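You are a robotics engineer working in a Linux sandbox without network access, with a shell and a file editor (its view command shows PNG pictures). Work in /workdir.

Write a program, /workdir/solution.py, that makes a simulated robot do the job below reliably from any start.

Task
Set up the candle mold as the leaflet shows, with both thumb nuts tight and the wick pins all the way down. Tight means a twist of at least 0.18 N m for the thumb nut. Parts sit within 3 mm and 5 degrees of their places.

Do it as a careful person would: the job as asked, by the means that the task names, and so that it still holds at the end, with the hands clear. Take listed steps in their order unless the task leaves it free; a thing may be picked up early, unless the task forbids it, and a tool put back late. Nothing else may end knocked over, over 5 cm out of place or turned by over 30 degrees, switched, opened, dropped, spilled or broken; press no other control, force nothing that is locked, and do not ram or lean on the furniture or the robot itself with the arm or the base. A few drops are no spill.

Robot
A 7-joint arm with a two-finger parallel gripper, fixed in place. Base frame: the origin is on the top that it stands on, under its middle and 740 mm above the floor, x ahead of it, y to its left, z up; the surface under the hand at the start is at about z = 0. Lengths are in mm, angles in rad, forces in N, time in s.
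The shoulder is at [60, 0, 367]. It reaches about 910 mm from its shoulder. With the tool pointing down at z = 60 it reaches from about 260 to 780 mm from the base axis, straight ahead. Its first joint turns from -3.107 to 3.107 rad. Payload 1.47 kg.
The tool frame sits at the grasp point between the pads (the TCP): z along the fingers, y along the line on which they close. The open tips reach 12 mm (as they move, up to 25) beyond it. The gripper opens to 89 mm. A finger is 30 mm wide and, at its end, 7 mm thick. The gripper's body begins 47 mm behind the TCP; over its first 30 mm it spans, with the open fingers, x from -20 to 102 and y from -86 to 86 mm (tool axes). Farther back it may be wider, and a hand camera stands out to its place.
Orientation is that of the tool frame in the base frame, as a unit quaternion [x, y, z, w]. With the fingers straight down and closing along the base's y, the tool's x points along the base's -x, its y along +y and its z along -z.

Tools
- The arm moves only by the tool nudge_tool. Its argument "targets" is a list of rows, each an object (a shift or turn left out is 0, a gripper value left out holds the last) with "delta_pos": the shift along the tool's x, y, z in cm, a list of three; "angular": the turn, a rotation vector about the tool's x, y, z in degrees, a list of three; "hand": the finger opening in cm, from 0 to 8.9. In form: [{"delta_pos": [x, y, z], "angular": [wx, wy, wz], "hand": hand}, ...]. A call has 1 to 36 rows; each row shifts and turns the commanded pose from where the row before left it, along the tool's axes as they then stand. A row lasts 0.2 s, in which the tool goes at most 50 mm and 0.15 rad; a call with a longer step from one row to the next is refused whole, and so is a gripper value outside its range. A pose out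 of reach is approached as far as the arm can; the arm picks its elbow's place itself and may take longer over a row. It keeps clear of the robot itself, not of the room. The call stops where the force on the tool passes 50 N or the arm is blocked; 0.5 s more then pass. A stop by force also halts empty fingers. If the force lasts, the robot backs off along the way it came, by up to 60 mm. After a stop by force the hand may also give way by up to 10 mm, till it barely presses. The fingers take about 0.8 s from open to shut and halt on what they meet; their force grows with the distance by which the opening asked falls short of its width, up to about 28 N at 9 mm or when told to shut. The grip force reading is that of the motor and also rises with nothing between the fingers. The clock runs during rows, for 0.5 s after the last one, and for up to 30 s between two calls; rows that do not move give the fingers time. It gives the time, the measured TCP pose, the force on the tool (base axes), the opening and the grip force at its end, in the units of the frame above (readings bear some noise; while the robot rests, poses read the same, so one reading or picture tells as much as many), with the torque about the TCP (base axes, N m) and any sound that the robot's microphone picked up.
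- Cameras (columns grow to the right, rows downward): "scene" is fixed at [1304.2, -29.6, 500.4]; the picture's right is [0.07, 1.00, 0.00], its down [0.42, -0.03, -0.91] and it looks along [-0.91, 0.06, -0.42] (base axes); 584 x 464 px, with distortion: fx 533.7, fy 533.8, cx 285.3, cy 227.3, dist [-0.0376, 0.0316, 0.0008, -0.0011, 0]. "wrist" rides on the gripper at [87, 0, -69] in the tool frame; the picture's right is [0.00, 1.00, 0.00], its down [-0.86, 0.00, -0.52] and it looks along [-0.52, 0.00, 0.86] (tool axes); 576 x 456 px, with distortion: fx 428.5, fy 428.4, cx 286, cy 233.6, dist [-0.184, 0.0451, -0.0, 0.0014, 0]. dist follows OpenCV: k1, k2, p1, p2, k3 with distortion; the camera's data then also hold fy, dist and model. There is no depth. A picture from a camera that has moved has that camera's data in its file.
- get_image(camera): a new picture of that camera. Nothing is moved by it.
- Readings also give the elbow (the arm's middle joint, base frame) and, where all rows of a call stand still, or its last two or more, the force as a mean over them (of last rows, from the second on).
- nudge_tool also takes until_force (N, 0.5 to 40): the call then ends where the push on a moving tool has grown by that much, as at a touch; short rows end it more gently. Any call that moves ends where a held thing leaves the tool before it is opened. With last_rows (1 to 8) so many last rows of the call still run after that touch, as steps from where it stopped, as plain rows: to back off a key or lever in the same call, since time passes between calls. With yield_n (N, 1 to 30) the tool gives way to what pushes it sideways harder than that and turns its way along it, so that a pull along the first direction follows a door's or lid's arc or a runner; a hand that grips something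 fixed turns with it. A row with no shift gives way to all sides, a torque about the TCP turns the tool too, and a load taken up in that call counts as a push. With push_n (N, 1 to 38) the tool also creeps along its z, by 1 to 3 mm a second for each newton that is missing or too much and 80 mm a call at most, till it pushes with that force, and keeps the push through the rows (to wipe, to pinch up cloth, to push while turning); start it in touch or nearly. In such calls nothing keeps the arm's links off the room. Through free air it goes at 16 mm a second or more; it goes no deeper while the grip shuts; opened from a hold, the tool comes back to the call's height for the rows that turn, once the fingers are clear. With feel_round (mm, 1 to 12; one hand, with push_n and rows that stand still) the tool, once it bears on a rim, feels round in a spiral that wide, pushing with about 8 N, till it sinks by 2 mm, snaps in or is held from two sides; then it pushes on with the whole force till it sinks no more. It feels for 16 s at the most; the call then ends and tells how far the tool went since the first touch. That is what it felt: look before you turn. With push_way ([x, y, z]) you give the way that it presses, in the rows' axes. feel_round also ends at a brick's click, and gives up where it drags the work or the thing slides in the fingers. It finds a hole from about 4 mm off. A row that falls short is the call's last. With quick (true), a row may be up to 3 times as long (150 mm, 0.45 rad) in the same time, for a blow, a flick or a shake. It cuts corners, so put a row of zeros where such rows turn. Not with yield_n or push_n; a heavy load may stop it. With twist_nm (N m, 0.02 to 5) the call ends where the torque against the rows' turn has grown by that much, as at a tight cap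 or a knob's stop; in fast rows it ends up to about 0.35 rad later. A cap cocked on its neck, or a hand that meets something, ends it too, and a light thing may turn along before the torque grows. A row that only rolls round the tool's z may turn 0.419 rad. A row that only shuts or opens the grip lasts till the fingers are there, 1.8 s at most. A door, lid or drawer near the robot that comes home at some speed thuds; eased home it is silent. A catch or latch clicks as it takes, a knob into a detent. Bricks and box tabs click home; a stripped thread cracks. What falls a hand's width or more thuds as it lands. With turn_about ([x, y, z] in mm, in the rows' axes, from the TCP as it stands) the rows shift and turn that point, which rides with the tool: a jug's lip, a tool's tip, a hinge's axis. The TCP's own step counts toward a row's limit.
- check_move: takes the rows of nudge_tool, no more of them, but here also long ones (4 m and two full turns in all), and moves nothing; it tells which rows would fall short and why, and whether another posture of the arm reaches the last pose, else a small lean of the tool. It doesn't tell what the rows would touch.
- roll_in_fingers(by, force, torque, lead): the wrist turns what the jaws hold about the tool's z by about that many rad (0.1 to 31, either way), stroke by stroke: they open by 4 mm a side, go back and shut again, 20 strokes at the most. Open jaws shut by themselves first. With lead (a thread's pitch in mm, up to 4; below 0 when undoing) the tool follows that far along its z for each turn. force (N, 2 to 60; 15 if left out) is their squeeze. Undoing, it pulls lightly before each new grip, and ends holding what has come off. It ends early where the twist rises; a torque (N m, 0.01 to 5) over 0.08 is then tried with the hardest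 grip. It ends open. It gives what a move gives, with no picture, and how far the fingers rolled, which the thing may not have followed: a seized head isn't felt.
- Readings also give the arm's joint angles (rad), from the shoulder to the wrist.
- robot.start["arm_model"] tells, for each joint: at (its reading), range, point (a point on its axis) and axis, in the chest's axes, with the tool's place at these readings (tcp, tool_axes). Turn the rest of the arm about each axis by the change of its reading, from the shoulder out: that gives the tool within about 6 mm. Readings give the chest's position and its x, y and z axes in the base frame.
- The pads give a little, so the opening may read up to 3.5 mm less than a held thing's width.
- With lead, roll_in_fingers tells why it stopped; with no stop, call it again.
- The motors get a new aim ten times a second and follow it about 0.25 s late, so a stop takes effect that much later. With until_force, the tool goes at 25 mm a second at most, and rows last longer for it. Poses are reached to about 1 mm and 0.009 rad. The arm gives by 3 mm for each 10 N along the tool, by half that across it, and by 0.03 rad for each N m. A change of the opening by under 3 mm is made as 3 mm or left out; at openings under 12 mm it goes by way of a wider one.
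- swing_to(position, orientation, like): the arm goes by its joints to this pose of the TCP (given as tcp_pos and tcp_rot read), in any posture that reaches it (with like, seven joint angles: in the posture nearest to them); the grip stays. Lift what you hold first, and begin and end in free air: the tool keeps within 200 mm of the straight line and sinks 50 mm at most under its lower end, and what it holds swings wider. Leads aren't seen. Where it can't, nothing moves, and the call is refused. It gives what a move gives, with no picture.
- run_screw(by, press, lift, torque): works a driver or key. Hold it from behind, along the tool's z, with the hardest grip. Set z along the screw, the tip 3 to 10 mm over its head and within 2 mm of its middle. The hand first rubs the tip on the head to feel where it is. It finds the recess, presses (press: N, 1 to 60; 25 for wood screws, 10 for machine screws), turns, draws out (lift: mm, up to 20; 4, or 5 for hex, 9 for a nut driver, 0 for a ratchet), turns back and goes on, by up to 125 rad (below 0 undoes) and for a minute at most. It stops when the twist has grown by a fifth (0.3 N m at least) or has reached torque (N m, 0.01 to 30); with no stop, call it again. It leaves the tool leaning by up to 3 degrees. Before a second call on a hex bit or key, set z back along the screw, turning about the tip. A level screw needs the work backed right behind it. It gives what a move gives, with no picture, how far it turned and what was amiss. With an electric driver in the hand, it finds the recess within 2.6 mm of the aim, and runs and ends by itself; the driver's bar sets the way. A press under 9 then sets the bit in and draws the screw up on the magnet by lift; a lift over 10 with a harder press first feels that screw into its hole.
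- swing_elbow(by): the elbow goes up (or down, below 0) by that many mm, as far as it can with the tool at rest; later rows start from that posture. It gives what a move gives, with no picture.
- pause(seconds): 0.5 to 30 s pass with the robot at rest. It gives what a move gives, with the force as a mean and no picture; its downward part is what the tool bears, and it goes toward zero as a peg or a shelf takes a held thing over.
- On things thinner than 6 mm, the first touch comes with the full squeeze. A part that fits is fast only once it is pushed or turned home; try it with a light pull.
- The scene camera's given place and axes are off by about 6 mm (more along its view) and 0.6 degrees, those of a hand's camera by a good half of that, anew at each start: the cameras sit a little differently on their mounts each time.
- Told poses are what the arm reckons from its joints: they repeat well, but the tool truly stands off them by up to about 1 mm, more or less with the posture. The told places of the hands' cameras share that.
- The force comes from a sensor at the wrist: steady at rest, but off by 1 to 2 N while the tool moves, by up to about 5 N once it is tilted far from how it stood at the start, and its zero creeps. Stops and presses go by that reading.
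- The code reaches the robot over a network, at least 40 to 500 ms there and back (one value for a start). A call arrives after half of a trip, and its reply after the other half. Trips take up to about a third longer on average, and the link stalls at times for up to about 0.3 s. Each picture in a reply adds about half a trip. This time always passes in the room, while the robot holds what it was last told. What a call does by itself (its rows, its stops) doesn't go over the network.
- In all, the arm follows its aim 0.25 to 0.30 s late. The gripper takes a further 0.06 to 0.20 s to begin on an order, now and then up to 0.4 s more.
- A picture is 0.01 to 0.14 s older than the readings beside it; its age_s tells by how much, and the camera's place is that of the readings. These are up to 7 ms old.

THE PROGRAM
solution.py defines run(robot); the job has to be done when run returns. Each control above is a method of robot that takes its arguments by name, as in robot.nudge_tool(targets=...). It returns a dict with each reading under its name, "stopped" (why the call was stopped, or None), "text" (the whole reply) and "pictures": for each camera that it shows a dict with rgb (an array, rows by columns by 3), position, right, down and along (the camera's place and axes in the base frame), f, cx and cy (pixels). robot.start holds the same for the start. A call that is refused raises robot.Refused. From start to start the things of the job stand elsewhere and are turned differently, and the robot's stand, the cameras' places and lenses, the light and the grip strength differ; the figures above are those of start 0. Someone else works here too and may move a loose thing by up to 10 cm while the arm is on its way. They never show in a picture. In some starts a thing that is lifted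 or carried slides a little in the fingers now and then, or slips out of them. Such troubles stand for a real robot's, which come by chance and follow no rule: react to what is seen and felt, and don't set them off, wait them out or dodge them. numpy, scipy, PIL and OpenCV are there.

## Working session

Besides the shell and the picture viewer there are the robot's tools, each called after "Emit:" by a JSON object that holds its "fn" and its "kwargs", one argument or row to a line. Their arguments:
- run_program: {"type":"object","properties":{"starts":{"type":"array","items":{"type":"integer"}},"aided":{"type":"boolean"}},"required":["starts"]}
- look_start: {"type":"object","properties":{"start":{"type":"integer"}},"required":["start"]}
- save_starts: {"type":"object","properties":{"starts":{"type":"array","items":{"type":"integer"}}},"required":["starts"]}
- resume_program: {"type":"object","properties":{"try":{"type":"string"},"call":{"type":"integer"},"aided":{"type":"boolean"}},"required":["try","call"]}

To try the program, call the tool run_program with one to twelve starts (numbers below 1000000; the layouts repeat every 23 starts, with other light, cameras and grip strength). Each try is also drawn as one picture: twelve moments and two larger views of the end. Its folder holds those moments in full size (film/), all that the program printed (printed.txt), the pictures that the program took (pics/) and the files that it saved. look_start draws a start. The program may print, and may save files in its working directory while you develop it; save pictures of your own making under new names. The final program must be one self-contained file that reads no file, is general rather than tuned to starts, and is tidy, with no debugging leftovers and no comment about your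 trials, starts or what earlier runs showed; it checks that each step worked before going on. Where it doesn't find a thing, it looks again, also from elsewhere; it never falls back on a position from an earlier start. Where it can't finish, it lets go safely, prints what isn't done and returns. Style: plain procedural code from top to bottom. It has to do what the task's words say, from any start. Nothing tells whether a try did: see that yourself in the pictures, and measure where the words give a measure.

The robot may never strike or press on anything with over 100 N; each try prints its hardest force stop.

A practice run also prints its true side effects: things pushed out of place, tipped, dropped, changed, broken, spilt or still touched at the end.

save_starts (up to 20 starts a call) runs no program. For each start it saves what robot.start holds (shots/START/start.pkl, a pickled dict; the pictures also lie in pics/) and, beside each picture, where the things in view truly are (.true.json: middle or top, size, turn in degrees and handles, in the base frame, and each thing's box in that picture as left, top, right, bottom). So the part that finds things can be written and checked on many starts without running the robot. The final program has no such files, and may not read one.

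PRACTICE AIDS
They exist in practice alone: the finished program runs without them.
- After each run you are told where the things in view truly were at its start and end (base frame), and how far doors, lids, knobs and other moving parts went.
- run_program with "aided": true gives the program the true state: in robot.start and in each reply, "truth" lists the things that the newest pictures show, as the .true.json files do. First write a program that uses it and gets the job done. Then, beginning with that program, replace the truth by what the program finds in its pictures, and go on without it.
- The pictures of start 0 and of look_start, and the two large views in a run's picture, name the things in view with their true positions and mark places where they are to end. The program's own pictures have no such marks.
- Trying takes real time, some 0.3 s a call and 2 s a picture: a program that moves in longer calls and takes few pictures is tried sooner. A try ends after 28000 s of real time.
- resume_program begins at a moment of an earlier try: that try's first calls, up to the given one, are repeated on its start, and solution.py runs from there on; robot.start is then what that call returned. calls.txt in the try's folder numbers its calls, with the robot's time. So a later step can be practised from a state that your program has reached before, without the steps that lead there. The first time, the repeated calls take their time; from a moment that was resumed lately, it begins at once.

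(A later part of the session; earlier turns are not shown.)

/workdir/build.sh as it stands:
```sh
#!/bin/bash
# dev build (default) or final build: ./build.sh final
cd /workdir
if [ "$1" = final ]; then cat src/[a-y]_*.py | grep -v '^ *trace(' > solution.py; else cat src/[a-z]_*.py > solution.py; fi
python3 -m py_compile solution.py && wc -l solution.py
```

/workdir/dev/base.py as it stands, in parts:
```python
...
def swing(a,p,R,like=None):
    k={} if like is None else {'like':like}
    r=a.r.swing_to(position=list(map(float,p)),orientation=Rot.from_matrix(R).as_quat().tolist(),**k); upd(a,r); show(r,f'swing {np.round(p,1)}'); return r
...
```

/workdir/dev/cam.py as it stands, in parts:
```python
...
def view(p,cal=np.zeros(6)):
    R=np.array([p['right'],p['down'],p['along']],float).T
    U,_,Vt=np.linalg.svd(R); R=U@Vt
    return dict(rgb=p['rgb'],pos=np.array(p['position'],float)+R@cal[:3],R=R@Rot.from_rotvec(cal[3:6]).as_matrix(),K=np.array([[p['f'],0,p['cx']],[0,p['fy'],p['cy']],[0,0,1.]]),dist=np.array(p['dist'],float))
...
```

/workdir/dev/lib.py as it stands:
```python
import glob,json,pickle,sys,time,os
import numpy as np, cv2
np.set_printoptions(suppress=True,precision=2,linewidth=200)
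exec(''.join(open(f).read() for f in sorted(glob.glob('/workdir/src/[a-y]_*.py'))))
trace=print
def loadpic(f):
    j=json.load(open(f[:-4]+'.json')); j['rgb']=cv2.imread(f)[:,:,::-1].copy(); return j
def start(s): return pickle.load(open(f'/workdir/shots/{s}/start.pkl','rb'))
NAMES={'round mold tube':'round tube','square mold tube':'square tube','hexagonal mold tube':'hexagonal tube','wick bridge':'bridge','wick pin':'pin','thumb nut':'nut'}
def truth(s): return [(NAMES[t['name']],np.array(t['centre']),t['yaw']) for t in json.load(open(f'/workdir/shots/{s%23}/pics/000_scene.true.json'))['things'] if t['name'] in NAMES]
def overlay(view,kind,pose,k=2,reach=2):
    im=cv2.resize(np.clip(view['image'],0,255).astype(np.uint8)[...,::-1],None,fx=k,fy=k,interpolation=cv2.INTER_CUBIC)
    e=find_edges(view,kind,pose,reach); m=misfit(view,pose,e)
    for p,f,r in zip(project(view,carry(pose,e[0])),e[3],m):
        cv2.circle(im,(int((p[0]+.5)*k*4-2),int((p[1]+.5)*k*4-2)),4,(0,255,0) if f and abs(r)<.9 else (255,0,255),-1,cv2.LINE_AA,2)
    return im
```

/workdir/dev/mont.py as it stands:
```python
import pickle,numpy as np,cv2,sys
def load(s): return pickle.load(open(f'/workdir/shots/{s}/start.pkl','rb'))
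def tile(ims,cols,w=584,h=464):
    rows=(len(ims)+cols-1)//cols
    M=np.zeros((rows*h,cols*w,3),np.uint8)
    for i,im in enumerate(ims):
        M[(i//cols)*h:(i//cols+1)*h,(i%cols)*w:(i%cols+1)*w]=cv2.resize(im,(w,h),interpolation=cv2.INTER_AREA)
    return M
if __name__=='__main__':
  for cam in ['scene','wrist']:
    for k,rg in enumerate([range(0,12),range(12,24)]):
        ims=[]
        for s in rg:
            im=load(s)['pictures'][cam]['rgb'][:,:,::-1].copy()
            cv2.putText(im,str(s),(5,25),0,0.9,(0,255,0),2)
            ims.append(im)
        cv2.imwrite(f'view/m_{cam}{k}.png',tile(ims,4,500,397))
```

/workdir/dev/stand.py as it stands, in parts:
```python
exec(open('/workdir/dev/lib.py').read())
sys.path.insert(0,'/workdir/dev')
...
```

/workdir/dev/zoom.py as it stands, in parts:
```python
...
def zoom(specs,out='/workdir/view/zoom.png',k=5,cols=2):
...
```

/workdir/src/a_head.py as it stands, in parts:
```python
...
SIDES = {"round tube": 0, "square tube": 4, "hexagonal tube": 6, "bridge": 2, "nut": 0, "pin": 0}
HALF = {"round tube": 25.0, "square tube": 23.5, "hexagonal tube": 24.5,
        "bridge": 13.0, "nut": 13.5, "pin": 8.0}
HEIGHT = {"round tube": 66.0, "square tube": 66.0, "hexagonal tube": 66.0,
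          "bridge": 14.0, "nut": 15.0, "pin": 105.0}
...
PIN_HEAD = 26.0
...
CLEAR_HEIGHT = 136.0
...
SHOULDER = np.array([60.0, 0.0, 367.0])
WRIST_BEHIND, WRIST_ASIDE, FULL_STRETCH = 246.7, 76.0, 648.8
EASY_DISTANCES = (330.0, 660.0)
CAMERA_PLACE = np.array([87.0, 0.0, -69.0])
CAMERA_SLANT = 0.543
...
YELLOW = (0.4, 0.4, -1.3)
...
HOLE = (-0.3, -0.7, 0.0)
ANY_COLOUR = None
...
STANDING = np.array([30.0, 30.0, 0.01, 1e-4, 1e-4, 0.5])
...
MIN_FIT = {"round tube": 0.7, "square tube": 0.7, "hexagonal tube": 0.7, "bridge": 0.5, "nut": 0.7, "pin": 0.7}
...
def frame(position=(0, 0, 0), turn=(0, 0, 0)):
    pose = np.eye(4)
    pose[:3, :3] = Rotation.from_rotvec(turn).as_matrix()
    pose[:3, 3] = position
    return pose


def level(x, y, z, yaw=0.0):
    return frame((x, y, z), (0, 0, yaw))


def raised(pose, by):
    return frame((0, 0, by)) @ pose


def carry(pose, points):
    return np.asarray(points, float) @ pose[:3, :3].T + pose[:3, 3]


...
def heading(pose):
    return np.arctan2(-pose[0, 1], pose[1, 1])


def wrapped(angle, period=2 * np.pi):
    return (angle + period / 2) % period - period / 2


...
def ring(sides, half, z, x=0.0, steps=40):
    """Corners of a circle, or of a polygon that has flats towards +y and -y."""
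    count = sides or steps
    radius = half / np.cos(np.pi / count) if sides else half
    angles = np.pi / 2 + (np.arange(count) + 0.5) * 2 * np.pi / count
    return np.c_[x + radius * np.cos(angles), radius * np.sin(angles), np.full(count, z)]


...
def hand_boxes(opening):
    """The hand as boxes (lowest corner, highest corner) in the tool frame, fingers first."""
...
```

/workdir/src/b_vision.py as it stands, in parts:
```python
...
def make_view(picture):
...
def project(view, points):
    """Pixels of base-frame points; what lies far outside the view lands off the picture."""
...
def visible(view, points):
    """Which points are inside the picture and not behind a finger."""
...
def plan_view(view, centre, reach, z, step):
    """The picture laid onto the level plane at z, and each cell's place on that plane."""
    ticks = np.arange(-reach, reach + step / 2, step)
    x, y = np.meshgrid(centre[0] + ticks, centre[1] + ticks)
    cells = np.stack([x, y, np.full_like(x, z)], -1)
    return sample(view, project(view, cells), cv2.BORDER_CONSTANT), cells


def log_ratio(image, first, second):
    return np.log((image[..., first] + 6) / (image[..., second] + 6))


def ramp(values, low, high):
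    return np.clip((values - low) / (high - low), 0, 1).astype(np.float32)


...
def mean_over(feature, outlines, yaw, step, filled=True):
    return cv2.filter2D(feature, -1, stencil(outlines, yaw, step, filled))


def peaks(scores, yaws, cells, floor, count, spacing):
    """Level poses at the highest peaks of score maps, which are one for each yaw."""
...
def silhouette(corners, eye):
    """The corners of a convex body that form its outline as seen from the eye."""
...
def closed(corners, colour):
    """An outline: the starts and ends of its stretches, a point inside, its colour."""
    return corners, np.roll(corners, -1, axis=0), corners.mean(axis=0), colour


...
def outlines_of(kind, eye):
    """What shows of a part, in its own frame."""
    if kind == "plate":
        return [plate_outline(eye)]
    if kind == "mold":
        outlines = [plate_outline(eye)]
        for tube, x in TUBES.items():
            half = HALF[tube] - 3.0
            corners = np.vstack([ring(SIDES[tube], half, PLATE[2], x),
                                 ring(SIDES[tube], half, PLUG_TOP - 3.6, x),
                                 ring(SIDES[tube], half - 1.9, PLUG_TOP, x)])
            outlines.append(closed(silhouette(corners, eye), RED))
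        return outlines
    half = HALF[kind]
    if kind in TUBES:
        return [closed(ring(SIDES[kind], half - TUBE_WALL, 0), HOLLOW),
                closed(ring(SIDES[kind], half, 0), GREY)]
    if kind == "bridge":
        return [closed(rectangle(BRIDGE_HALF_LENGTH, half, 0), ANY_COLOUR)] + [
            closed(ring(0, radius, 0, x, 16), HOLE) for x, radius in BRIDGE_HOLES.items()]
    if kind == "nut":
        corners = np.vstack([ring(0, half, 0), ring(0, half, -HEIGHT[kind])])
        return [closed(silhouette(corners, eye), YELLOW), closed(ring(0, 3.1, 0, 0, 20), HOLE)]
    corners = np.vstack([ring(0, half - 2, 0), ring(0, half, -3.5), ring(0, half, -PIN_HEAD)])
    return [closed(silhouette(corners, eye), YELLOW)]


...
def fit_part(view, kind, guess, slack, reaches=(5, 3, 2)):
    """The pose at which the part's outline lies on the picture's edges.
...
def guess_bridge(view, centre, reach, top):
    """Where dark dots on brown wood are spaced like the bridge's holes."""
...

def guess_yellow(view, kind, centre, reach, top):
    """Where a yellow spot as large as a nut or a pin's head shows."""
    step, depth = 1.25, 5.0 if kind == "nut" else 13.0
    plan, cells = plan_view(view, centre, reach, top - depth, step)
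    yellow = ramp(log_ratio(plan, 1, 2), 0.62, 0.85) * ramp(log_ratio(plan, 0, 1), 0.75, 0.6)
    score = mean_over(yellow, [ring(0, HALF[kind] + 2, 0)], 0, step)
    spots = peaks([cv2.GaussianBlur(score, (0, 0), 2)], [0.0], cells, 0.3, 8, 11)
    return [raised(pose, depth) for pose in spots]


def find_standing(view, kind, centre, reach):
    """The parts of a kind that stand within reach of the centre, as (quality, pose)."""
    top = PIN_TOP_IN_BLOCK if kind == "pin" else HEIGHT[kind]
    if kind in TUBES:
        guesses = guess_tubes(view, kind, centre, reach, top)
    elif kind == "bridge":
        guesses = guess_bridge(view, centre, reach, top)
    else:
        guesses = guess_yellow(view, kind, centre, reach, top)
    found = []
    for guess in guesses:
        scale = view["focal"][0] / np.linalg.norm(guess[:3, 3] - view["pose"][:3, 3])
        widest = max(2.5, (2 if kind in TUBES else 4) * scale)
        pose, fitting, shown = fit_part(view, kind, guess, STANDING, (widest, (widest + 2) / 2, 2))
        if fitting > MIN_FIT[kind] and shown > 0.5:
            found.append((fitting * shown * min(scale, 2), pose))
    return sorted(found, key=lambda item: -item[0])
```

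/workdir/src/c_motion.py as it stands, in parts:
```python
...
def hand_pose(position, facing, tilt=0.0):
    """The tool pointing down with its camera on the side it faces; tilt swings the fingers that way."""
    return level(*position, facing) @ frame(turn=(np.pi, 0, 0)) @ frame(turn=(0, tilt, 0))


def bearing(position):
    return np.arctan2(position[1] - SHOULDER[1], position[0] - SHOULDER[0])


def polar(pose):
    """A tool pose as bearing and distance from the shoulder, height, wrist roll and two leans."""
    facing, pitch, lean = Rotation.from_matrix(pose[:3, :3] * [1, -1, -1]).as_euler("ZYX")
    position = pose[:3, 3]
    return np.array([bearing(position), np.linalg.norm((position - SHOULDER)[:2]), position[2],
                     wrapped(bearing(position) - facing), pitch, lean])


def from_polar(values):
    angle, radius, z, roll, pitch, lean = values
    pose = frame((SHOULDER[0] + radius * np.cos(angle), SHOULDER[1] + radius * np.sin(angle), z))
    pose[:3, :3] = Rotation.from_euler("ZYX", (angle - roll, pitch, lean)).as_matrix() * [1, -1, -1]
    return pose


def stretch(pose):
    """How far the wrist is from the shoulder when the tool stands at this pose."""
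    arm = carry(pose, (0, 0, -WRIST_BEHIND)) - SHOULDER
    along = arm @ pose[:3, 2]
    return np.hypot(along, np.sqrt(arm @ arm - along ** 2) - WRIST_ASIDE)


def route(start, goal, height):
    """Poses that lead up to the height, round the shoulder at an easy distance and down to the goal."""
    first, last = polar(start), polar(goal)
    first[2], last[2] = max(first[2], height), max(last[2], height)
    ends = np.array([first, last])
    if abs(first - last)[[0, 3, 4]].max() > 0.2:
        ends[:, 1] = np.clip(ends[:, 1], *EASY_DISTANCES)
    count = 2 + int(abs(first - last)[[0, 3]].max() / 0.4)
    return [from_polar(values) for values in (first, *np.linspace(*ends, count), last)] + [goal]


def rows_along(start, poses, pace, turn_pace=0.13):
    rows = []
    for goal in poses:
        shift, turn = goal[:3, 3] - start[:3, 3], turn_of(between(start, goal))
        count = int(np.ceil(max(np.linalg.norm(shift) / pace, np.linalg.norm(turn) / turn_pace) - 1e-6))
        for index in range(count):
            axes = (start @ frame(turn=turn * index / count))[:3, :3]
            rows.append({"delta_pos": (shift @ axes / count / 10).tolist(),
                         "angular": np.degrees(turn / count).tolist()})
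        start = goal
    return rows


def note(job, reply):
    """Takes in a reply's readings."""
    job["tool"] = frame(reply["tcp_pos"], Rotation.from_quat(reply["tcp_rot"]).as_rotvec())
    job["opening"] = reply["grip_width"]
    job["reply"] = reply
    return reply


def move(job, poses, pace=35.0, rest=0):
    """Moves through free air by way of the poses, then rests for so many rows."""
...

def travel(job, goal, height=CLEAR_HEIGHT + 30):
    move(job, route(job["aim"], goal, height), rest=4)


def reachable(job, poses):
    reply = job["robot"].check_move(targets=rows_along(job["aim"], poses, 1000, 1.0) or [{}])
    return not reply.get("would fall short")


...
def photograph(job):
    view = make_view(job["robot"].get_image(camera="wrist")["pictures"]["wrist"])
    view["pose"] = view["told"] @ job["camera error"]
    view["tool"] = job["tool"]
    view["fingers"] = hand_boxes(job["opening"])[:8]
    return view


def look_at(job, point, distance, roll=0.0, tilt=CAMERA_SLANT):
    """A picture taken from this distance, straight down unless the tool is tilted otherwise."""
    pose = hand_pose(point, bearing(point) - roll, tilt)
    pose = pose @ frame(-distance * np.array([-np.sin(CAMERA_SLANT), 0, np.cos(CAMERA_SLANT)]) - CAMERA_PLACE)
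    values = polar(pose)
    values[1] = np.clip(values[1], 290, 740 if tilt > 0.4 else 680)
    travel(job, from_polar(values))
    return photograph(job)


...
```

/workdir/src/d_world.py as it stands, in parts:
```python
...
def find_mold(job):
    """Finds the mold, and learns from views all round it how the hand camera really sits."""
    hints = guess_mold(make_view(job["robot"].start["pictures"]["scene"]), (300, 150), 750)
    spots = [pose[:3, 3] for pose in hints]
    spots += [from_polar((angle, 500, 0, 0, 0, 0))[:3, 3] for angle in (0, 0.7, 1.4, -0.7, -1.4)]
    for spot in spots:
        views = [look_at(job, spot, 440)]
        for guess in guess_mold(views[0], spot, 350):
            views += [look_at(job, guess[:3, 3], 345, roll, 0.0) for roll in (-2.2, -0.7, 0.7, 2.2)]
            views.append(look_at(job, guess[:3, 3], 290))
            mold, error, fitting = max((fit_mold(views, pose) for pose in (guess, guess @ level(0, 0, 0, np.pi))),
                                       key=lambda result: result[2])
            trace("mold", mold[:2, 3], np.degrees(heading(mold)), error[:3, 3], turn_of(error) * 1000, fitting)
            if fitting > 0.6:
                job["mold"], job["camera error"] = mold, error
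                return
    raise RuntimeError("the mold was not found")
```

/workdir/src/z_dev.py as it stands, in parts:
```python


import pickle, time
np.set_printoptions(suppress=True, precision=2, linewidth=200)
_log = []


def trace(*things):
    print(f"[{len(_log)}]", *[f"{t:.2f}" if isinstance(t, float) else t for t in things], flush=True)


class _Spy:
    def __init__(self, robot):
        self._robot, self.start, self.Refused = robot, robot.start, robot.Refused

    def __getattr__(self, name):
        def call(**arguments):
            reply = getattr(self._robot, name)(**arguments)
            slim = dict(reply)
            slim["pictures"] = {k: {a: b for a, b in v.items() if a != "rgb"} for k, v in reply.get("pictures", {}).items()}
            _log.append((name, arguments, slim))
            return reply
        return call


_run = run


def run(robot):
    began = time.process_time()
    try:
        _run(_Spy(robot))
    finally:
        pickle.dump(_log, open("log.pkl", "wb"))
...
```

View /workdir/view/zoom.png

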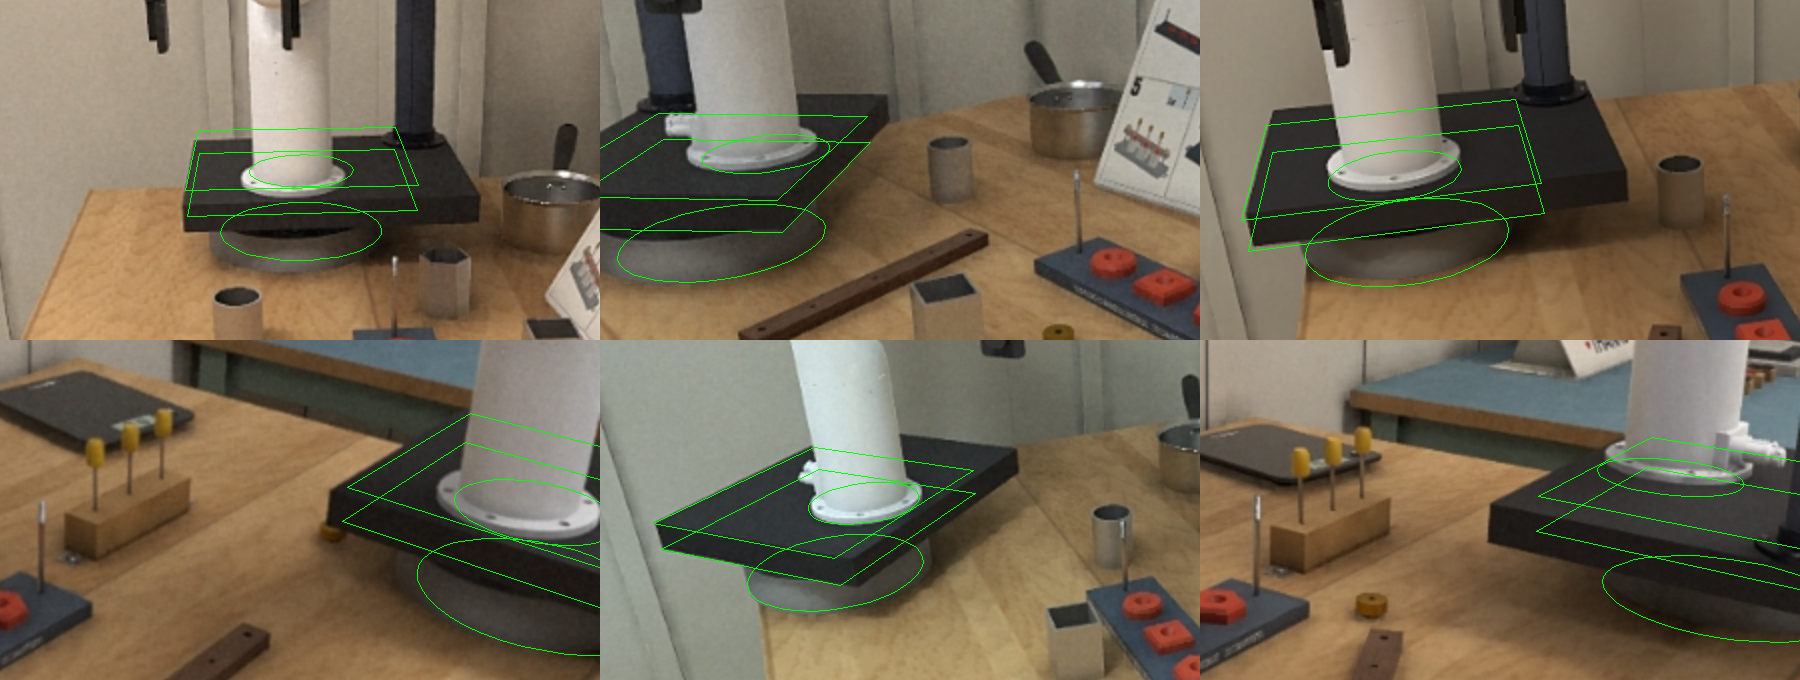

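```bash
cd /workdir; python3 - <<'EOF'
import re
s=open('src/c_motion.py').read()
a=s.index('def polar(pose)'); b=s.index('def stretch')
s=s[:a]+'''def distance_out(position):
    return np.hypot(position[0] - SHOULDER[0], position[1] - SHOULDER[1])


def spot_at(angle, distance, z=0.0):
    return np.array([SHOULDER[0] + distance * np.cos(angle), SHOULDER[1] + distance * np.sin(angle), z])


def wrist_roll(pose):
    """The last joint's angle, which is 0 with the camera on the side away from the robot."""
    return wrapped(bearing(pose[:3, 3]) - heading(pose) - np.pi)


def no_lower(pose, height):
    return raised(pose, max(0.0, height - pose[2, 3]))


'''+s[b:]
a=s.index('def route('); b=s.index('def rows_along')
s=s[:a]+s[b:]
a=s.index('def travel('); b=s.index('def reachable')
s=s[:a]+'''def swing(job, goal):
    """Goes to the goal by the joints, into the posture with the elbow straight up."""
    like = [bearing(goal[:3, 3]), 0, 0, 2.2, 0, 0.9, wrist_roll(goal)]
    reply = note(job, job["robot"].swing_to(position=goal[:3, 3].tolist(), like=[float(angle) for angle in like],
                                            orientation=Rotation.from_matrix(goal[:3, :3]).as_quat().tolist()))
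    job["aim"] = job["tool"] if reply["stopped"] else goal
    if reply["stopped"]:
        raise RuntimeError(f"a swing was stopped: {reply['stopped']}")


def travel(job, goal, height=CLEAR_HEIGHT + 30):
    """Goes up to the height, over to the goal and down to it, and comes to rest there."""
    if job["aim"][2, 3] < height - 1:
        move(job, [no_lower(job["aim"], height)])
    swing(job, no_lower(goal, height))
    move(job, [goal], rest=4)


'''+s[b:]
a=s.index('def look_at(')
s=s[:a]+'''def look_at(job, point, distance, roll=0.0):
    """A picture of the point: from straight above if it is far out, else with the tool upright."""
    tilt = 0.0 if roll else np.interp(distance_out(point), (350, 560), (0, CAMERA_SLANT))
    sight = np.array([-np.sin(CAMERA_SLANT), 0, np.cos(CAMERA_SLANT)])
    pose = hand_pose(point, bearing(point) - roll, tilt) @ frame(-distance * sight - CAMERA_PLACE)
    place = pose[:3, 3]
    pose[:3, 3] = spot_at(bearing(place), np.clip(distance_out(place), 290, 680 + 120 * tilt), place[2])
    travel(job, pose)
    trace(job["reply"]["joint angles"])
    return photograph(job)
'''
open('src/c_motion.py','w').write(s)
s=open('src/d_world.py').read()
s=s.replace("[from_polar((angle, 500, 0, 0, 0, 0))[:3, 3] for","[spot_at(angle, 500) for").replace("345, roll, 0.0)","345, roll)")
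open('src/d_world.py','w').write(s)
s=open('src/a_head.py').read()
s=s.replace("EASY_DISTANCES = (330.0, 660.0)\n","")
open('src/a_head.py','w').write(s)
EOF
cat > src/y_run.py <<'EOF'


def run(robot):
    job = {"robot": robot, "camera error": np.eye(4)}
    note(job, robot.start)
    job["aim"] = job["tool"]
    angle = bearing(job["tool"][:3, 3])
    travel(job, hand_pose(spot_at(angle, 420, 380), angle), 380)
    find_mold(job)
    for x, y in ((-180, -140), (-180, 90), (180, 90), (180, -140)):
        look_at(job, carry(job["mold"], (x, y, 0)), 440)
    pickle.dump((job["mold"], job["camera error"]), open("cal.pkl", "wb"))
EOF
python3 - <<'EOF'
s=open('/workdir/src/z_dev.py').read()
s=s.replace('''    print(f"[{len(_log)}]", *[f"{t:.2f}" if isinstance(t, float) else t for t in things], flush=True)''','''    with open("trace.txt", "a") as file:
        print(f"[{len(_log)}]", *[f"{t:.2f}" if isinstance(t, float) else t for t in things], file=file)''')
open('/workdir/src/z_dev.py','w').write(s)
EOF
./build.sh
```

```text
677 solution.py
```

Emit:
{"fn": "run_program", "kwargs": {
  "starts": [20,25,32,35,10,1],
  "aided": true
}}

```text
start 20: the program ran to its end; ended at 49 s after 33 calls; force stops 0; side effects: none; picture: runs/011_start20/film.png
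truly, at the start (base frame, mm): round mold tube middle [712.0, -298.0, 33.0], turned -157.0 degrees; square mold tube middle [637.0, -186.0, 33.0], turned -7.0 degrees; hexagonal mold tube middle [478.0, -408.0, 33.0], turned 97.0 degrees; wick bridge middle [385.0, -122.0, 7.0], turned 2.0 degrees; wick pin middle [203.0, -334.0, 59.0], turned -180.0 degrees; wick pin middle [151.0, -333.0, 59.0], turned -180.0 degrees; wick pin middle [98.0, -334.0, 59.0], turned -180.0 degrees; thumb nut middle [30.0, -175.0, 8.0], turned -26.0 degrees; thumb nut middle [290.0, -405.0, 8.0], turned -40.0 degrees; leaflet middle [430.0, -574.0, 133.0], turned 176.0 degrees
truly, at the end (base frame, mm): round mold tube middle [712.0, -298.0, 33.0], turned -157.0 degrees; square mold tube middle [637.0, -186.0, 33.0], turned -7.0 degrees; hexagonal mold tube middle [478.0, -408.0, 33.0], turned 97.0 degrees; wick bridge middle [385.0, -122.0, 7.0], turned 2.0 degrees; wick pin middle [203.0, -334.0, 59.0], turned -180.0 degrees; wick pin middle [151.0, -333.0, 59.0], turned -180.0 degrees; wick pin middle [98.0, -334.0, 59.0], turned -180.0 degrees; thumb nut middle [30.0, -175.0, 8.0], turned -26.0 degrees; thumb nut middle [290.0, -405.0, 8.0], turned -40.0 degrees; leaflet middle [430.0, -574.0, 133.0], turned 176.0 degrees
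cpu 3 calls 33 pictures 10

start 25: the program ran to its end; ended at 51 s after 33 calls; force stops 0; side effects: none; picture: runs/011_start25/film.png
truly, at the start (base frame, mm): round mold tube middle [229.0, 137.0, 33.0], turned 103.0 degrees; square mold tube middle [314.0, -244.0, 33.0], turned 119.0 degrees; hexagonal mold tube middle [551.0, -68.0, 33.0], turned 36.0 degrees; wick bridge middle [213.0, -117.0, 7.0], turned -123.0 degrees; wick pin middle [694.0, -292.0, 59.0], turned -45.0 degrees; wick pin middle [730.0, -329.0, 59.0], turned -45.0 degrees; wick pin middle [768.0, -366.0, 59.0], turned -45.0 degrees; thumb nut middle [402.0, -221.0, 8.0], turned 84.0 degrees; thumb nut middle [613.0, -386.0, 8.0], turned -90.0 degrees; leaflet middle [616.0, 121.0, 133.0], turned -38.0 degrees
truly, at the end (base frame, mm): round mold tube middle [229.0, 137.0, 33.0], turned 103.0 degrees; square mold tube middle [314.0, -244.0, 33.0], turned 119.0 degrees; hexagonal mold tube middle [551.0, -68.0, 33.0], turned 36.0 degrees; wick bridge middle [213.0, -117.0, 7.0], turned -123.0 degrees; wick pin middle [694.0, -292.0, 59.0], turned -45.0 degrees; wick pin middle [730.0, -329.0, 59.0], turned -45.0 degrees; wick pin middle [768.0, -366.0, 59.0], turned -45.0 degrees; thumb nut middle [402.0, -221.0, 8.0], turned 84.0 degrees; thumb nut middle [613.0, -386.0, 8.0], turned -90.0 degrees
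cpu 3 calls 33 pictures 10

start 32: the program ran to its end; ended at 54 s after 33 calls; force stops 0; side effects: none; picture: runs/011_start32/film.png
truly, at the start (base frame, mm): round mold tube middle [251.0, 142.0, 33.0], turned -100.0 degrees; square mold tube middle [229.0, 255.0, 33.0], turned -76.0 degrees; hexagonal mold tube middle [267.0, 17.0, 33.0], turned 91.0 degrees; wick bridge middle [465.0, 4.0, 7.0], turned 1.0 degrees; wick pin middle [697.0, 134.0, 59.0], turned 0.0 degrees; wick pin middle [749.0, 133.0, 59.0], turned 0.0 degrees; wick pin middle [802.0, 134.0, 59.0], turned 0.0 degrees; thumb nut middle [693.0, 33.0, 8.0], turned -120.0 degrees; thumb nut middle [667.0, -45.0, 8.0], turned 123.0 degrees; leaflet middle [465.0, 411.0, 133.0], turned 3.0 degrees
truly, at the end (base frame, mm): round mold tube middle [251.0, 142.0, 33.0], turned -100.0 degrees; square mold tube middle [229.0, 255.0, 33.0], turned -76.0 degrees; hexagonal mold tube middle [267.0, 17.0, 33.0], turned 91.0 degrees; wick bridge middle [465.0, 4.0, 7.0], turned 1.0 degrees; wick pin middle [697.0, 134.0, 59.0], turned 0.0 degrees; wick pin middle [749.0, 133.0, 59.0], turned 0.0 degrees; wick pin middle [802.0, 134.0, 59.0], turned 0.0 degrees; thumb nut middle [693.0, 33.0, 8.0], turned -120.0 degrees; thumb nut middle [667.0, -45.0, 8.0], turned 123.0 degrees
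cpu 3 calls 33 pictures 10

start 35: the program ran to its end; ended at 55 s after 32 calls; force stops 0; side effects: none; picture: runs/011_start35/film.png
truly, at the start (base frame, mm): round mold tube middle [304.0, 722.0, 33.0], turned -57.0 degrees; square mold tube middle [395.0, 610.0, 33.0], turned 140.0 degrees; hexagonal mold tube middle [192.0, 603.0, 33.0], turned -21.0 degrees; wick bridge middle [92.0, 413.0, 7.0], turned 72.0 degrees; wick pin middle [334.0, 203.0, 59.0], turned -90.0 degrees; wick pin middle [333.0, 151.0, 59.0], turned -90.0 degrees; wick pin middle [334.0, 98.0, 59.0], turned -90.0 degrees; thumb nut middle [407.0, 167.0, 8.0], turned -6.0 degrees; thumb nut middle [227.0, 60.0, 8.0], turned 161.0 degrees; leaflet middle [601.0, 465.0, 133.0], turned -93.0 degrees
truly, at the end (base frame, mm): round mold tube middle [304.0, 722.0, 33.0], turned -57.0 degrees; square mold tube middle [395.0, 610.0, 33.0], turned 140.0 degrees; hexagonal mold tube middle [192.0, 603.0, 33.0], turned -21.0 degrees; wick bridge middle [92.0, 413.0, 7.0], turned 72.0 degrees; wick pin middle [334.0, 203.0, 59.0], turned -90.0 degrees; wick pin middle [333.0, 151.0, 59.0], turned -90.0 degrees; wick pin middle [334.0, 98.0, 59.0], turned -90.0 degrees; thumb nut middle [407.0, 167.0, 8.0], turned -6.0 degrees; thumb nut middle [227.0, 60.0, 8.0], turned 161.0 degrees
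cpu 3 calls 32 pictures 10

start 10: the program ran to its end; ended at 53 s after 33 calls; force stops 0; side effects: none; picture: runs/011_start10/film.png
truly, at the start (base frame, mm): round mold tube middle [336.0, 309.0, 33.0], turned 135.0 degrees; square mold tube middle [104.0, 342.0, 33.0], turned -59.0 degrees; hexagonal mold tube middle [214.0, 316.0, 33.0], turned 70.0 degrees; wick bridge middle [303.0, -30.0, 7.0], turned -161.0 degrees; wick pin middle [597.0, 234.0, 59.0], turned 0.0 degrees; wick pin middle [649.0, 233.0, 59.0], turned 0.0 degrees; wick pin middle [702.0, 234.0, 59.0], turned 0.0 degrees; thumb nut middle [717.0, 82.0, 8.0], turned 179.0 degrees; thumb nut middle [426.0, 287.0, 8.0], turned 59.0 degrees
truly, at the end (base frame, mm): round mold tube middle [336.0, 309.0, 33.0], turned 135.0 degrees; square mold tube middle [104.0, 342.0, 33.0], turned -59.0 degrees; hexagonal mold tube middle [214.0, 316.0, 33.0], turned 70.0 degrees; wick bridge middle [303.0, -30.0, 7.0], turned -161.0 degrees; wick pin middle [597.0, 234.0, 59.0], turned 0.0 degrees; wick pin middle [649.0, 233.0, 59.0], turned 0.0 degrees; wick pin middle [702.0, 234.0, 59.0], turned 0.0 degrees; thumb nut middle [717.0, 82.0, 8.0], turned 179.0 degrees; thumb nut middle [426.0, 287.0, 8.0], turned 59.0 degrees
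cpu 3 calls 33 pictures 10

start 1: the program ran to its end; ended at 58 s after 32 calls; force stops 0; side effects: none; picture: runs/011_start1/film.png
truly, at the start (base frame, mm): round mold tube middle [745.0, 211.0, 33.0], turned -76.0 degrees; square mold tube middle [608.0, 38.0, 33.0], turned -64.0 degrees; hexagonal mold tube middle [568.0, 384.0, 33.0], turned 41.0 degrees; wick bridge middle [402.0, 268.0, 7.0], turned 78.0 degrees; wick pin middle [380.0, -93.0, 59.0], turned -135.0 degrees; wick pin middle [343.0, -129.0, 59.0], turned -135.0 degrees; wick pin middle [305.0, -167.0, 59.0], turned -135.0 degrees; thumb nut middle [166.0, -166.0, 8.0], turned -159.0 degrees; thumb nut middle [333.0, 58.0, 8.0], turned 101.0 degrees
truly, at the end (base frame, mm): round mold tube middle [745.0, 211.0, 33.0], turned -76.0 degrees; square mold tube middle [608.0, 38.0, 33.0], turned -64.0 degrees; hexagonal mold tube middle [568.0, 384.0, 33.0], turned 41.0 degrees; wick bridge middle [402.0, 268.0, 7.0], turned 78.0 degrees; wick pin middle [380.0, -93.0, 59.0], turned -135.0 degrees; wick pin middle [343.0, -129.0, 59.0], turned -135.0 degrees; wick pin middle [305.0, -167.0, 59.0], turned -135.0 degrees; thumb nut middle [166.0, -166.0, 8.0], turned -159.0 degrees; thumb nut middle [333.0, 58.0, 8.0], turned 101.0 degrees; leaflet middle [743.0, -95.0, 133.0], turned -139.0 degrees
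cpu 3 calls 32 pictures 10
```

```bash
cd /workdir; for s in 20 10; do cat runs/011_start$s/trace.txt; done; grep mold runs/011*/trace.txt
```

```text
[5] [-0.618, -0.101, -0.023, 2.262, -0.007, 0.597, 0.009]
[8] [-0.468, 0.04, -0.01, 2.307, 0.003, 0.796, -2.035]
[11] [-0.527, 0.403, -0.016, 1.808, 0.01, 0.934, -0.604]
[14] [-0.726, 0.4, -0.031, 1.813, 0.021, 0.929, 0.583]
[17] [-0.745, 0.037, -0.073, 2.311, 0.005, 0.791, 2.026]
[20] [-0.052, 0.145, -0.555, 2.484, 0.295, 0.194, -0.22]
[21] mold [ 449.54 -293.2 ] -179.72 [-1.12 -0.97 -2.07] [ 0.48  2.77 -2.49] 0.99
[23] [-0.262, -0.037, 0.0, 2.279, 0.002, 0.358, -0.003]
[26] [-0.946, 0.284, 0.377, 1.899, -0.216, 0.44, 0.145]
[29] [-1.192, -0.038, 0.119, 2.14, 0.009, 0.813, -0.012]
[32] [-0.628, -0.209, -0.009, 2.323, 0.0, 1.03, 0.0]
[5] [0.504, 0.073, -0.024, 2.007, 0.0, 1.038, 0.0]
[8] [0.942, -0.415, -0.117, 2.754, -0.061, 0.799, -1.913]
[11] [0.728, -0.003, 0.0, 2.36, 0.0, 0.782, -0.56]
[14] [0.569, -0.002, -0.117, 2.358, 0.0, 0.784, 0.56]
[17] [-0.157, -0.469, 0.525, 2.747, 0.314, 0.829, 1.712]
[20] [0.431, 0.068, 0.159, 2.438, -0.021, 0.635, 0.017]
[21] mold [350.73 194.04] -0.42 [-3.08 -2.37  1.32] [-5.9   8.73  5.17] 0.93
[23] [0.44, -0.623, 0.024, 2.649, 0.016, 1.112, -0.017]
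[26] [1.168, -0.054, 0.03, 2.159, 0.0, 1.035, 0.0]
[29] [0.538, -0.127, 0.003, 2.361, 0.003, 0.393, -0.003]
[32] [0.103, -0.079, 0.009, 2.21, 0.005, 0.693, -0.003]
runs/011_start1/trace.txt:[20] mold [522.93 111.57] -135.17 [ 1.83 -0.77  4.4 ] [-1.53 -1.5   0.07] 0.98
runs/011_start10/trace.txt:[21] mold [350.73 194.04] -0.42 [-3.08 -2.37  1.32] [-5.9   8.73  5.17] 0.93
runs/011_start20/trace.txt:[21] mold [ 449.54 -293.2 ] -179.72 [-1.12 -0.97 -2.07] [ 0.48  2.77 -2.49] 0.99
runs/011_start25/trace.txt:[21] mold [ 490.12 -146.12] -45.18 [-5.33 -1.05 10.81] [-5.67 -4.53  6.5 ] 0.98
runs/011_start32/trace.txt:[21] mold [449.45  93.85] -0.05 [-0.11 -0.48  2.49] [ 0.39 -5.56  5.17] 0.97
runs/011_start35/trace.txt:[20] mold [293.87 450.98] -90.05 [-3.91 -2.14  4.38] [-4.7  -2.69  2.68] 0.99
```

```bash
cd /workdir; cat >> dev/lib.py <<'EOF'
def views_of(run,error=None):
    L=pickle.load(open(run+'/log.pkl','rb')); fs=sorted(glob.glob(run+'/pics/*_wrist.png'))[1:]
    if error is None: error=pickle.load(open(run+'/cal.pkl','rb'))[1]
    out=[]; last=None; k=0
    for i,(n,a,r) in enumerate(L):
        if 'tcp_pos' in r: last=r
        if n=='get_image' and a['camera']=='wrist':
            p=dict(r['pictures']['wrist']); p['rgb']=cv2.imread(fs[k])[:,:,::-1].copy(); v=make_view(p); v['file']=fs[k]; k+=1
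            v['pose']=v['told']@error; v['tool']=frame(last['tcp_pos'],Rotation.from_quat(last['tcp_rot']).as_rotvec()); v['fingers']=hand_boxes(last['grip_width'])[:8]; v['call']=i; v['truth']=r.get('truth'); v['opening']=last['grip_width']
            out.append(v)
    return out
def crop(view,kind,pose,half=32,k=5,marks=True):
    c=project(view,pose[:3,3]); im=overlay(view,kind,pose,k) if marks else cv2.resize(np.clip(view['image'],0,255).astype(np.uint8)[...,::-1],None,fx=k,fy=k,interpolation=cv2.INTER_CUBIC)
    return cv2.getRectSubPix(im,(2*half*k,2*half*k),(float(c[0]*k),float(c[1]*k)))
sys.path.insert(0,'/workdir/dev')
from mont import tile
EOF
cat > dev/t2.py <<'EOF'
exec(open('/workdir/dev/lib.py').read())
ims=[]
for run in sorted(glob.glob('runs/011*')):
    s=int(run.split('start')[1]); T=truth(s)
    for v in views_of(run):
        for k,c,y in T:
            if k=='nut' and visible(v,np.array([[c[0]+a,c[1]+b,15] for a in(-14,14) for b in (-14,14)])).all():
                p,f,sh=fit_part(v,k,level(c[0],c[1],15),STANDING); im=crop(v,k,p,20,4); cv2.putText(im,f'{s} {f:.2f}',(2,14),0,.5,(255,255,255),1); ims.append(im)
print(len(ims)); cv2.imwrite('view/zoom.png',tile(ims[:60],12,160,160))
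EOF
python3 dev/t2.py
```

```text
49
```

View /workdir/view/zoom.png

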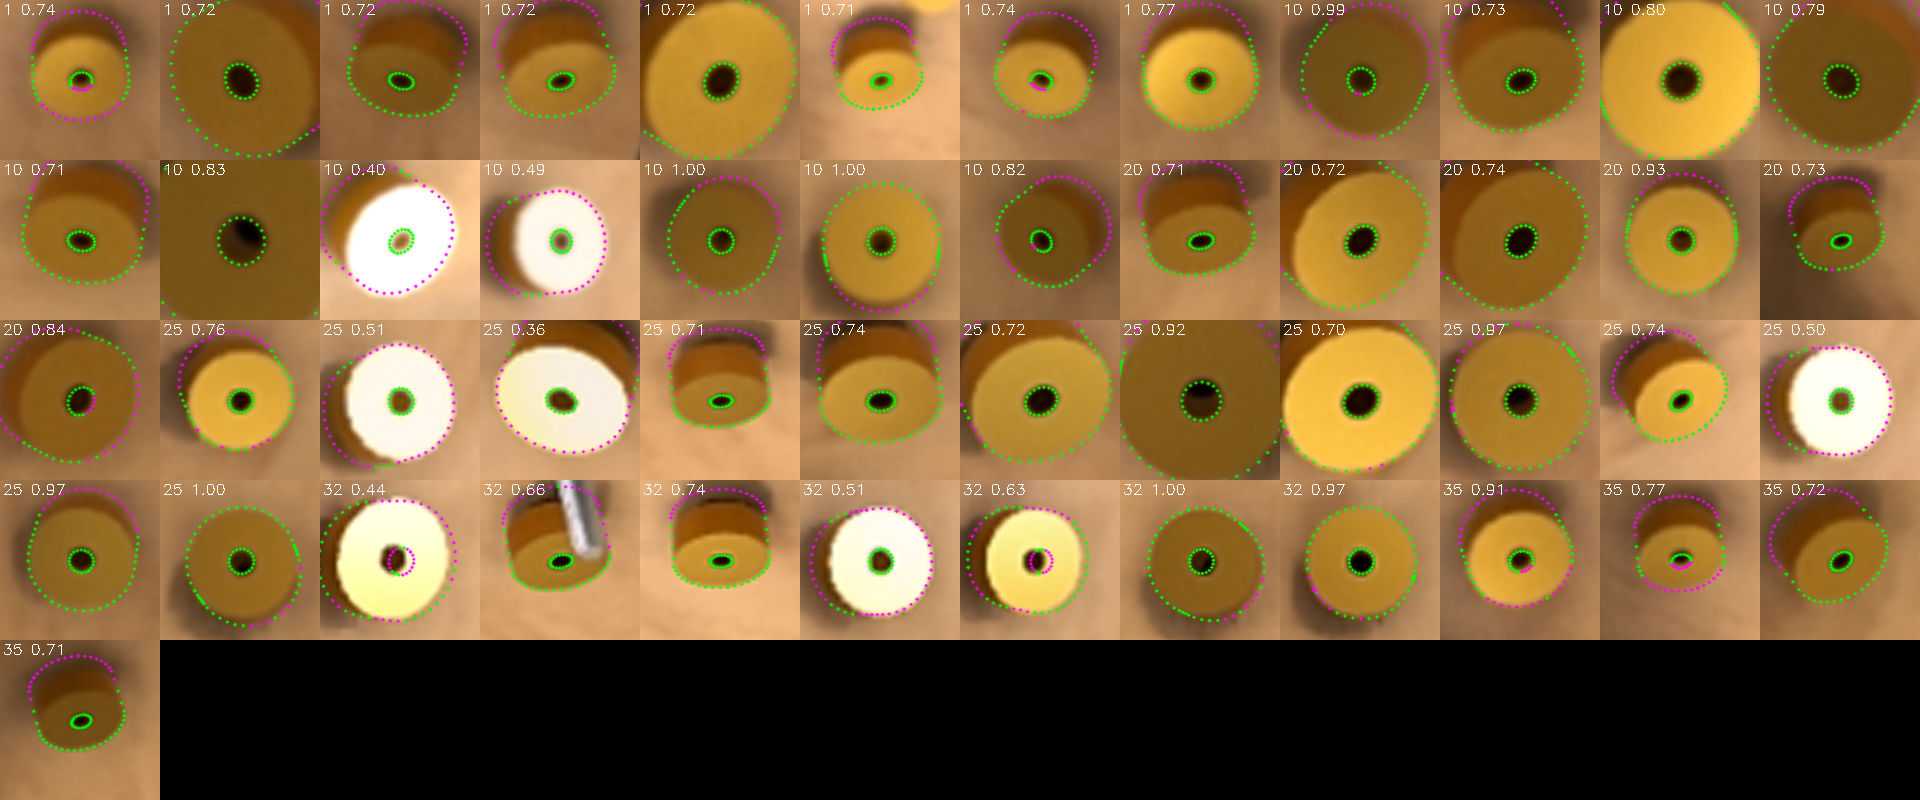

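```bash
cd /workdir; python3 - <<'EOF'
s=open('src/b_vision.py').read()
s=s.replace('''        corners = np.vstack([ring(0, half, 0), ring(0, half, -HEIGHT[kind])])
        return [closed(silhouette(corners, eye), YELLOW), closed(ring(0, 3.1, 0, 0, 20), HOLE)]
''','''        return [closed(ring(0, half, 0), ANY_COLOUR), closed(ring(0, 3.0, 0, 0, 20), HOLE)]
''')
a=s.index('def guess_yellow'); b=s.index('def find_standing')
s=s[:a]+'''def yellowness(image):
    return ramp(log_ratio(image, 1, 2), 0.62, 0.85) * ramp(log_ratio(image, 0, 1), 0.75, 0.6)


def guess_nuts(view, centre, reach, top):
    """Where a dark dot shows in a disc that is yellow or glares."""
    step = 1.0
    plan, cells = plan_view(view, centre, reach, top, step)
    face = [ring(0, 6.5, 0), ring(0, 9.5, 0)]
    brass = np.maximum(yellowness(plan), ramp(plan[..., 1], 170, 200))
    middle = mean_over(plan[..., 1], [ring(0, 1.5, 0)], 0, step)
    darkness = 1 - middle / (mean_over(plan[..., 1], face, 0, step, False) + 1)
    return peaks([mean_over(brass, face, 0, step, False) ** 3 * ramp(darkness, 0.05, 0.5)], [0.0], cells, 0.2, 10, 15)


def guess_pins(view, centre, reach, top):
    """Where a yellow spot as large as a pin's head shows."""
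    step, depth = 1.25, PIN_HEAD / 2
    plan, cells = plan_view(view, centre, reach, top - depth, step)
    score = cv2.GaussianBlur(mean_over(yellowness(plan), [ring(0, HALF["pin"] + 2, 0)], 0, step), (0, 0), 2)
    return [raised(pose, depth) for pose in peaks([score], [0.0], cells, 0.3, 8, 11)]


'''+s[b:]
s=s.replace('''    elif kind == "bridge":
        guesses = guess_bridge(view, centre, reach, top)
    else:
        guesses = guess_yellow(view, kind, centre, reach, top)
''','''    else:
        guesses = {"bridge": guess_bridge, "nut": guess_nuts, "pin": guess_pins}[kind](view, centre, reach, top)
''')
open('src/b_vision.py','w').write(s)
EOF
cat > dev/t3.py <<'EOF'
exec(open('/workdir/dev/lib.py').read())
for k in MIN_FIT: MIN_FIT[k]=.35
import collections
good=collections.defaultdict(list); bad=collections.defaultdict(list); miss=collections.defaultdict(list); ims=[]
for run in sorted(glob.glob(sys.argv[1])):
    s=int(run.split('start')[1]); T=truth(s); M=pickle.load(open(run+'/cal.pkl','rb'))[0]; errs=[]; t0=time.time()
    for v in views_of(run)[:10]:
        for kind in SIDES:
            res=find_standing(v,kind,M[:2,3],420); tr=[c for k,c,y in T if k==kind]; hit=set()
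            for q,p in res:
                ds=[np.linalg.norm(p[:2,3]-c[:2]) for c in tr]; _,f,sh=fit_part(v,kind,p,STANDING,(2,))
                if min(ds)<6:
                    hit.add(int(np.argmin(ds))); good[kind].append(f)
                    if kind!='pin' and f>.8: errs.append(M[:2,:2].T@(p[:2,3]-tr[int(np.argmin(ds))][:2]))
                else: bad[kind].append(f)
                if (min(ds)<6 and f<.7) or (min(ds)>=6 and f>.6):
                    im=crop(v,kind,p,40,2); cv2.putText(im,f'{s} {kind[:3]} {f:.2f} {min(ds):.0f}',(2,14),0,.5,(255,255,255),1); ims.append(im)
            for i,c in enumerate(tr):
                if i not in hit and visible(v,np.array([[c[0]+a,c[1]+b,111 if kind=='pin' else c[2]*2] for a in(-20,20) for b in (-20,20)])).all():
                    miss[kind].append(s); im=crop(v,kind,level(c[0],c[1],111 if kind=='pin' else c[2]*2),40,2,False); cv2.putText(im,f'{s} MISS {kind[:3]}',(2,14),0,.5,(255,255,255),1); ims.append(im)
    print(s,'mean err in mold frame',np.mean(errs,0),np.std(errs,0),f'{time.time()-t0:.0f}s')
for k in SIDES: print(k,len(good[k]),np.sort(good[k])[:6],'FP',np.sort(bad[k])[::-1][:6],'miss',miss[k])
cv2.imwrite('view/zoom.png',tile(ims[:72],12,160,160))
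EOF
python3 dev/t3.py 'runs/011*'
```

```text
1 mean err in mold frame [ 1.28 -2.56] [0.76 0.67] 17s
10 mean err in mold frame [0.89 0.5 ] [0.97 1.18] 17s
20 mean err in mold frame [0.36 0.56] [0.77 0.58] 17s
25 mean err in mold frame [-0.35  0.17] [0.51 0.52] 17s
32 mean err in mold frame [-0.7   1.12] [0.58 0.8 ] 17s
35 mean err in mold frame [-0.87  0.42] [0.36 0.49] 15s
round tube 20 [0.7  0.9  0.94 0.94 0.98 0.99] FP [0.68 0.65 0.65 0.64 0.64 0.62] miss []
square tube 23 [0.83 0.89 1.   1.   1.   1.  ] FP [0.54 0.4  0.4  0.39 0.37 0.37] miss []
hexagonal tube 34 [0.72 0.83 0.96 0.96 0.99 1.  ] FP [0.73 0.72 0.7  0.66 0.6  0.58] miss []
bridge 66 [0.46 0.69 0.69 0.79 0.79 0.8 ] FP [0.39] miss [10, 25]
nut 320 [0.8 0.8 0.8 0.8 0.8 0.8] FP [0.64 0.6  0.54 0.53 0.52 0.5 ] miss [20, 25, 25]
pin 33 [0.64 0.66 0.71 0.73 0.73 0.74] FP [0.69 0.57 0.52 0.52 0.52 0.5 ] miss []
```

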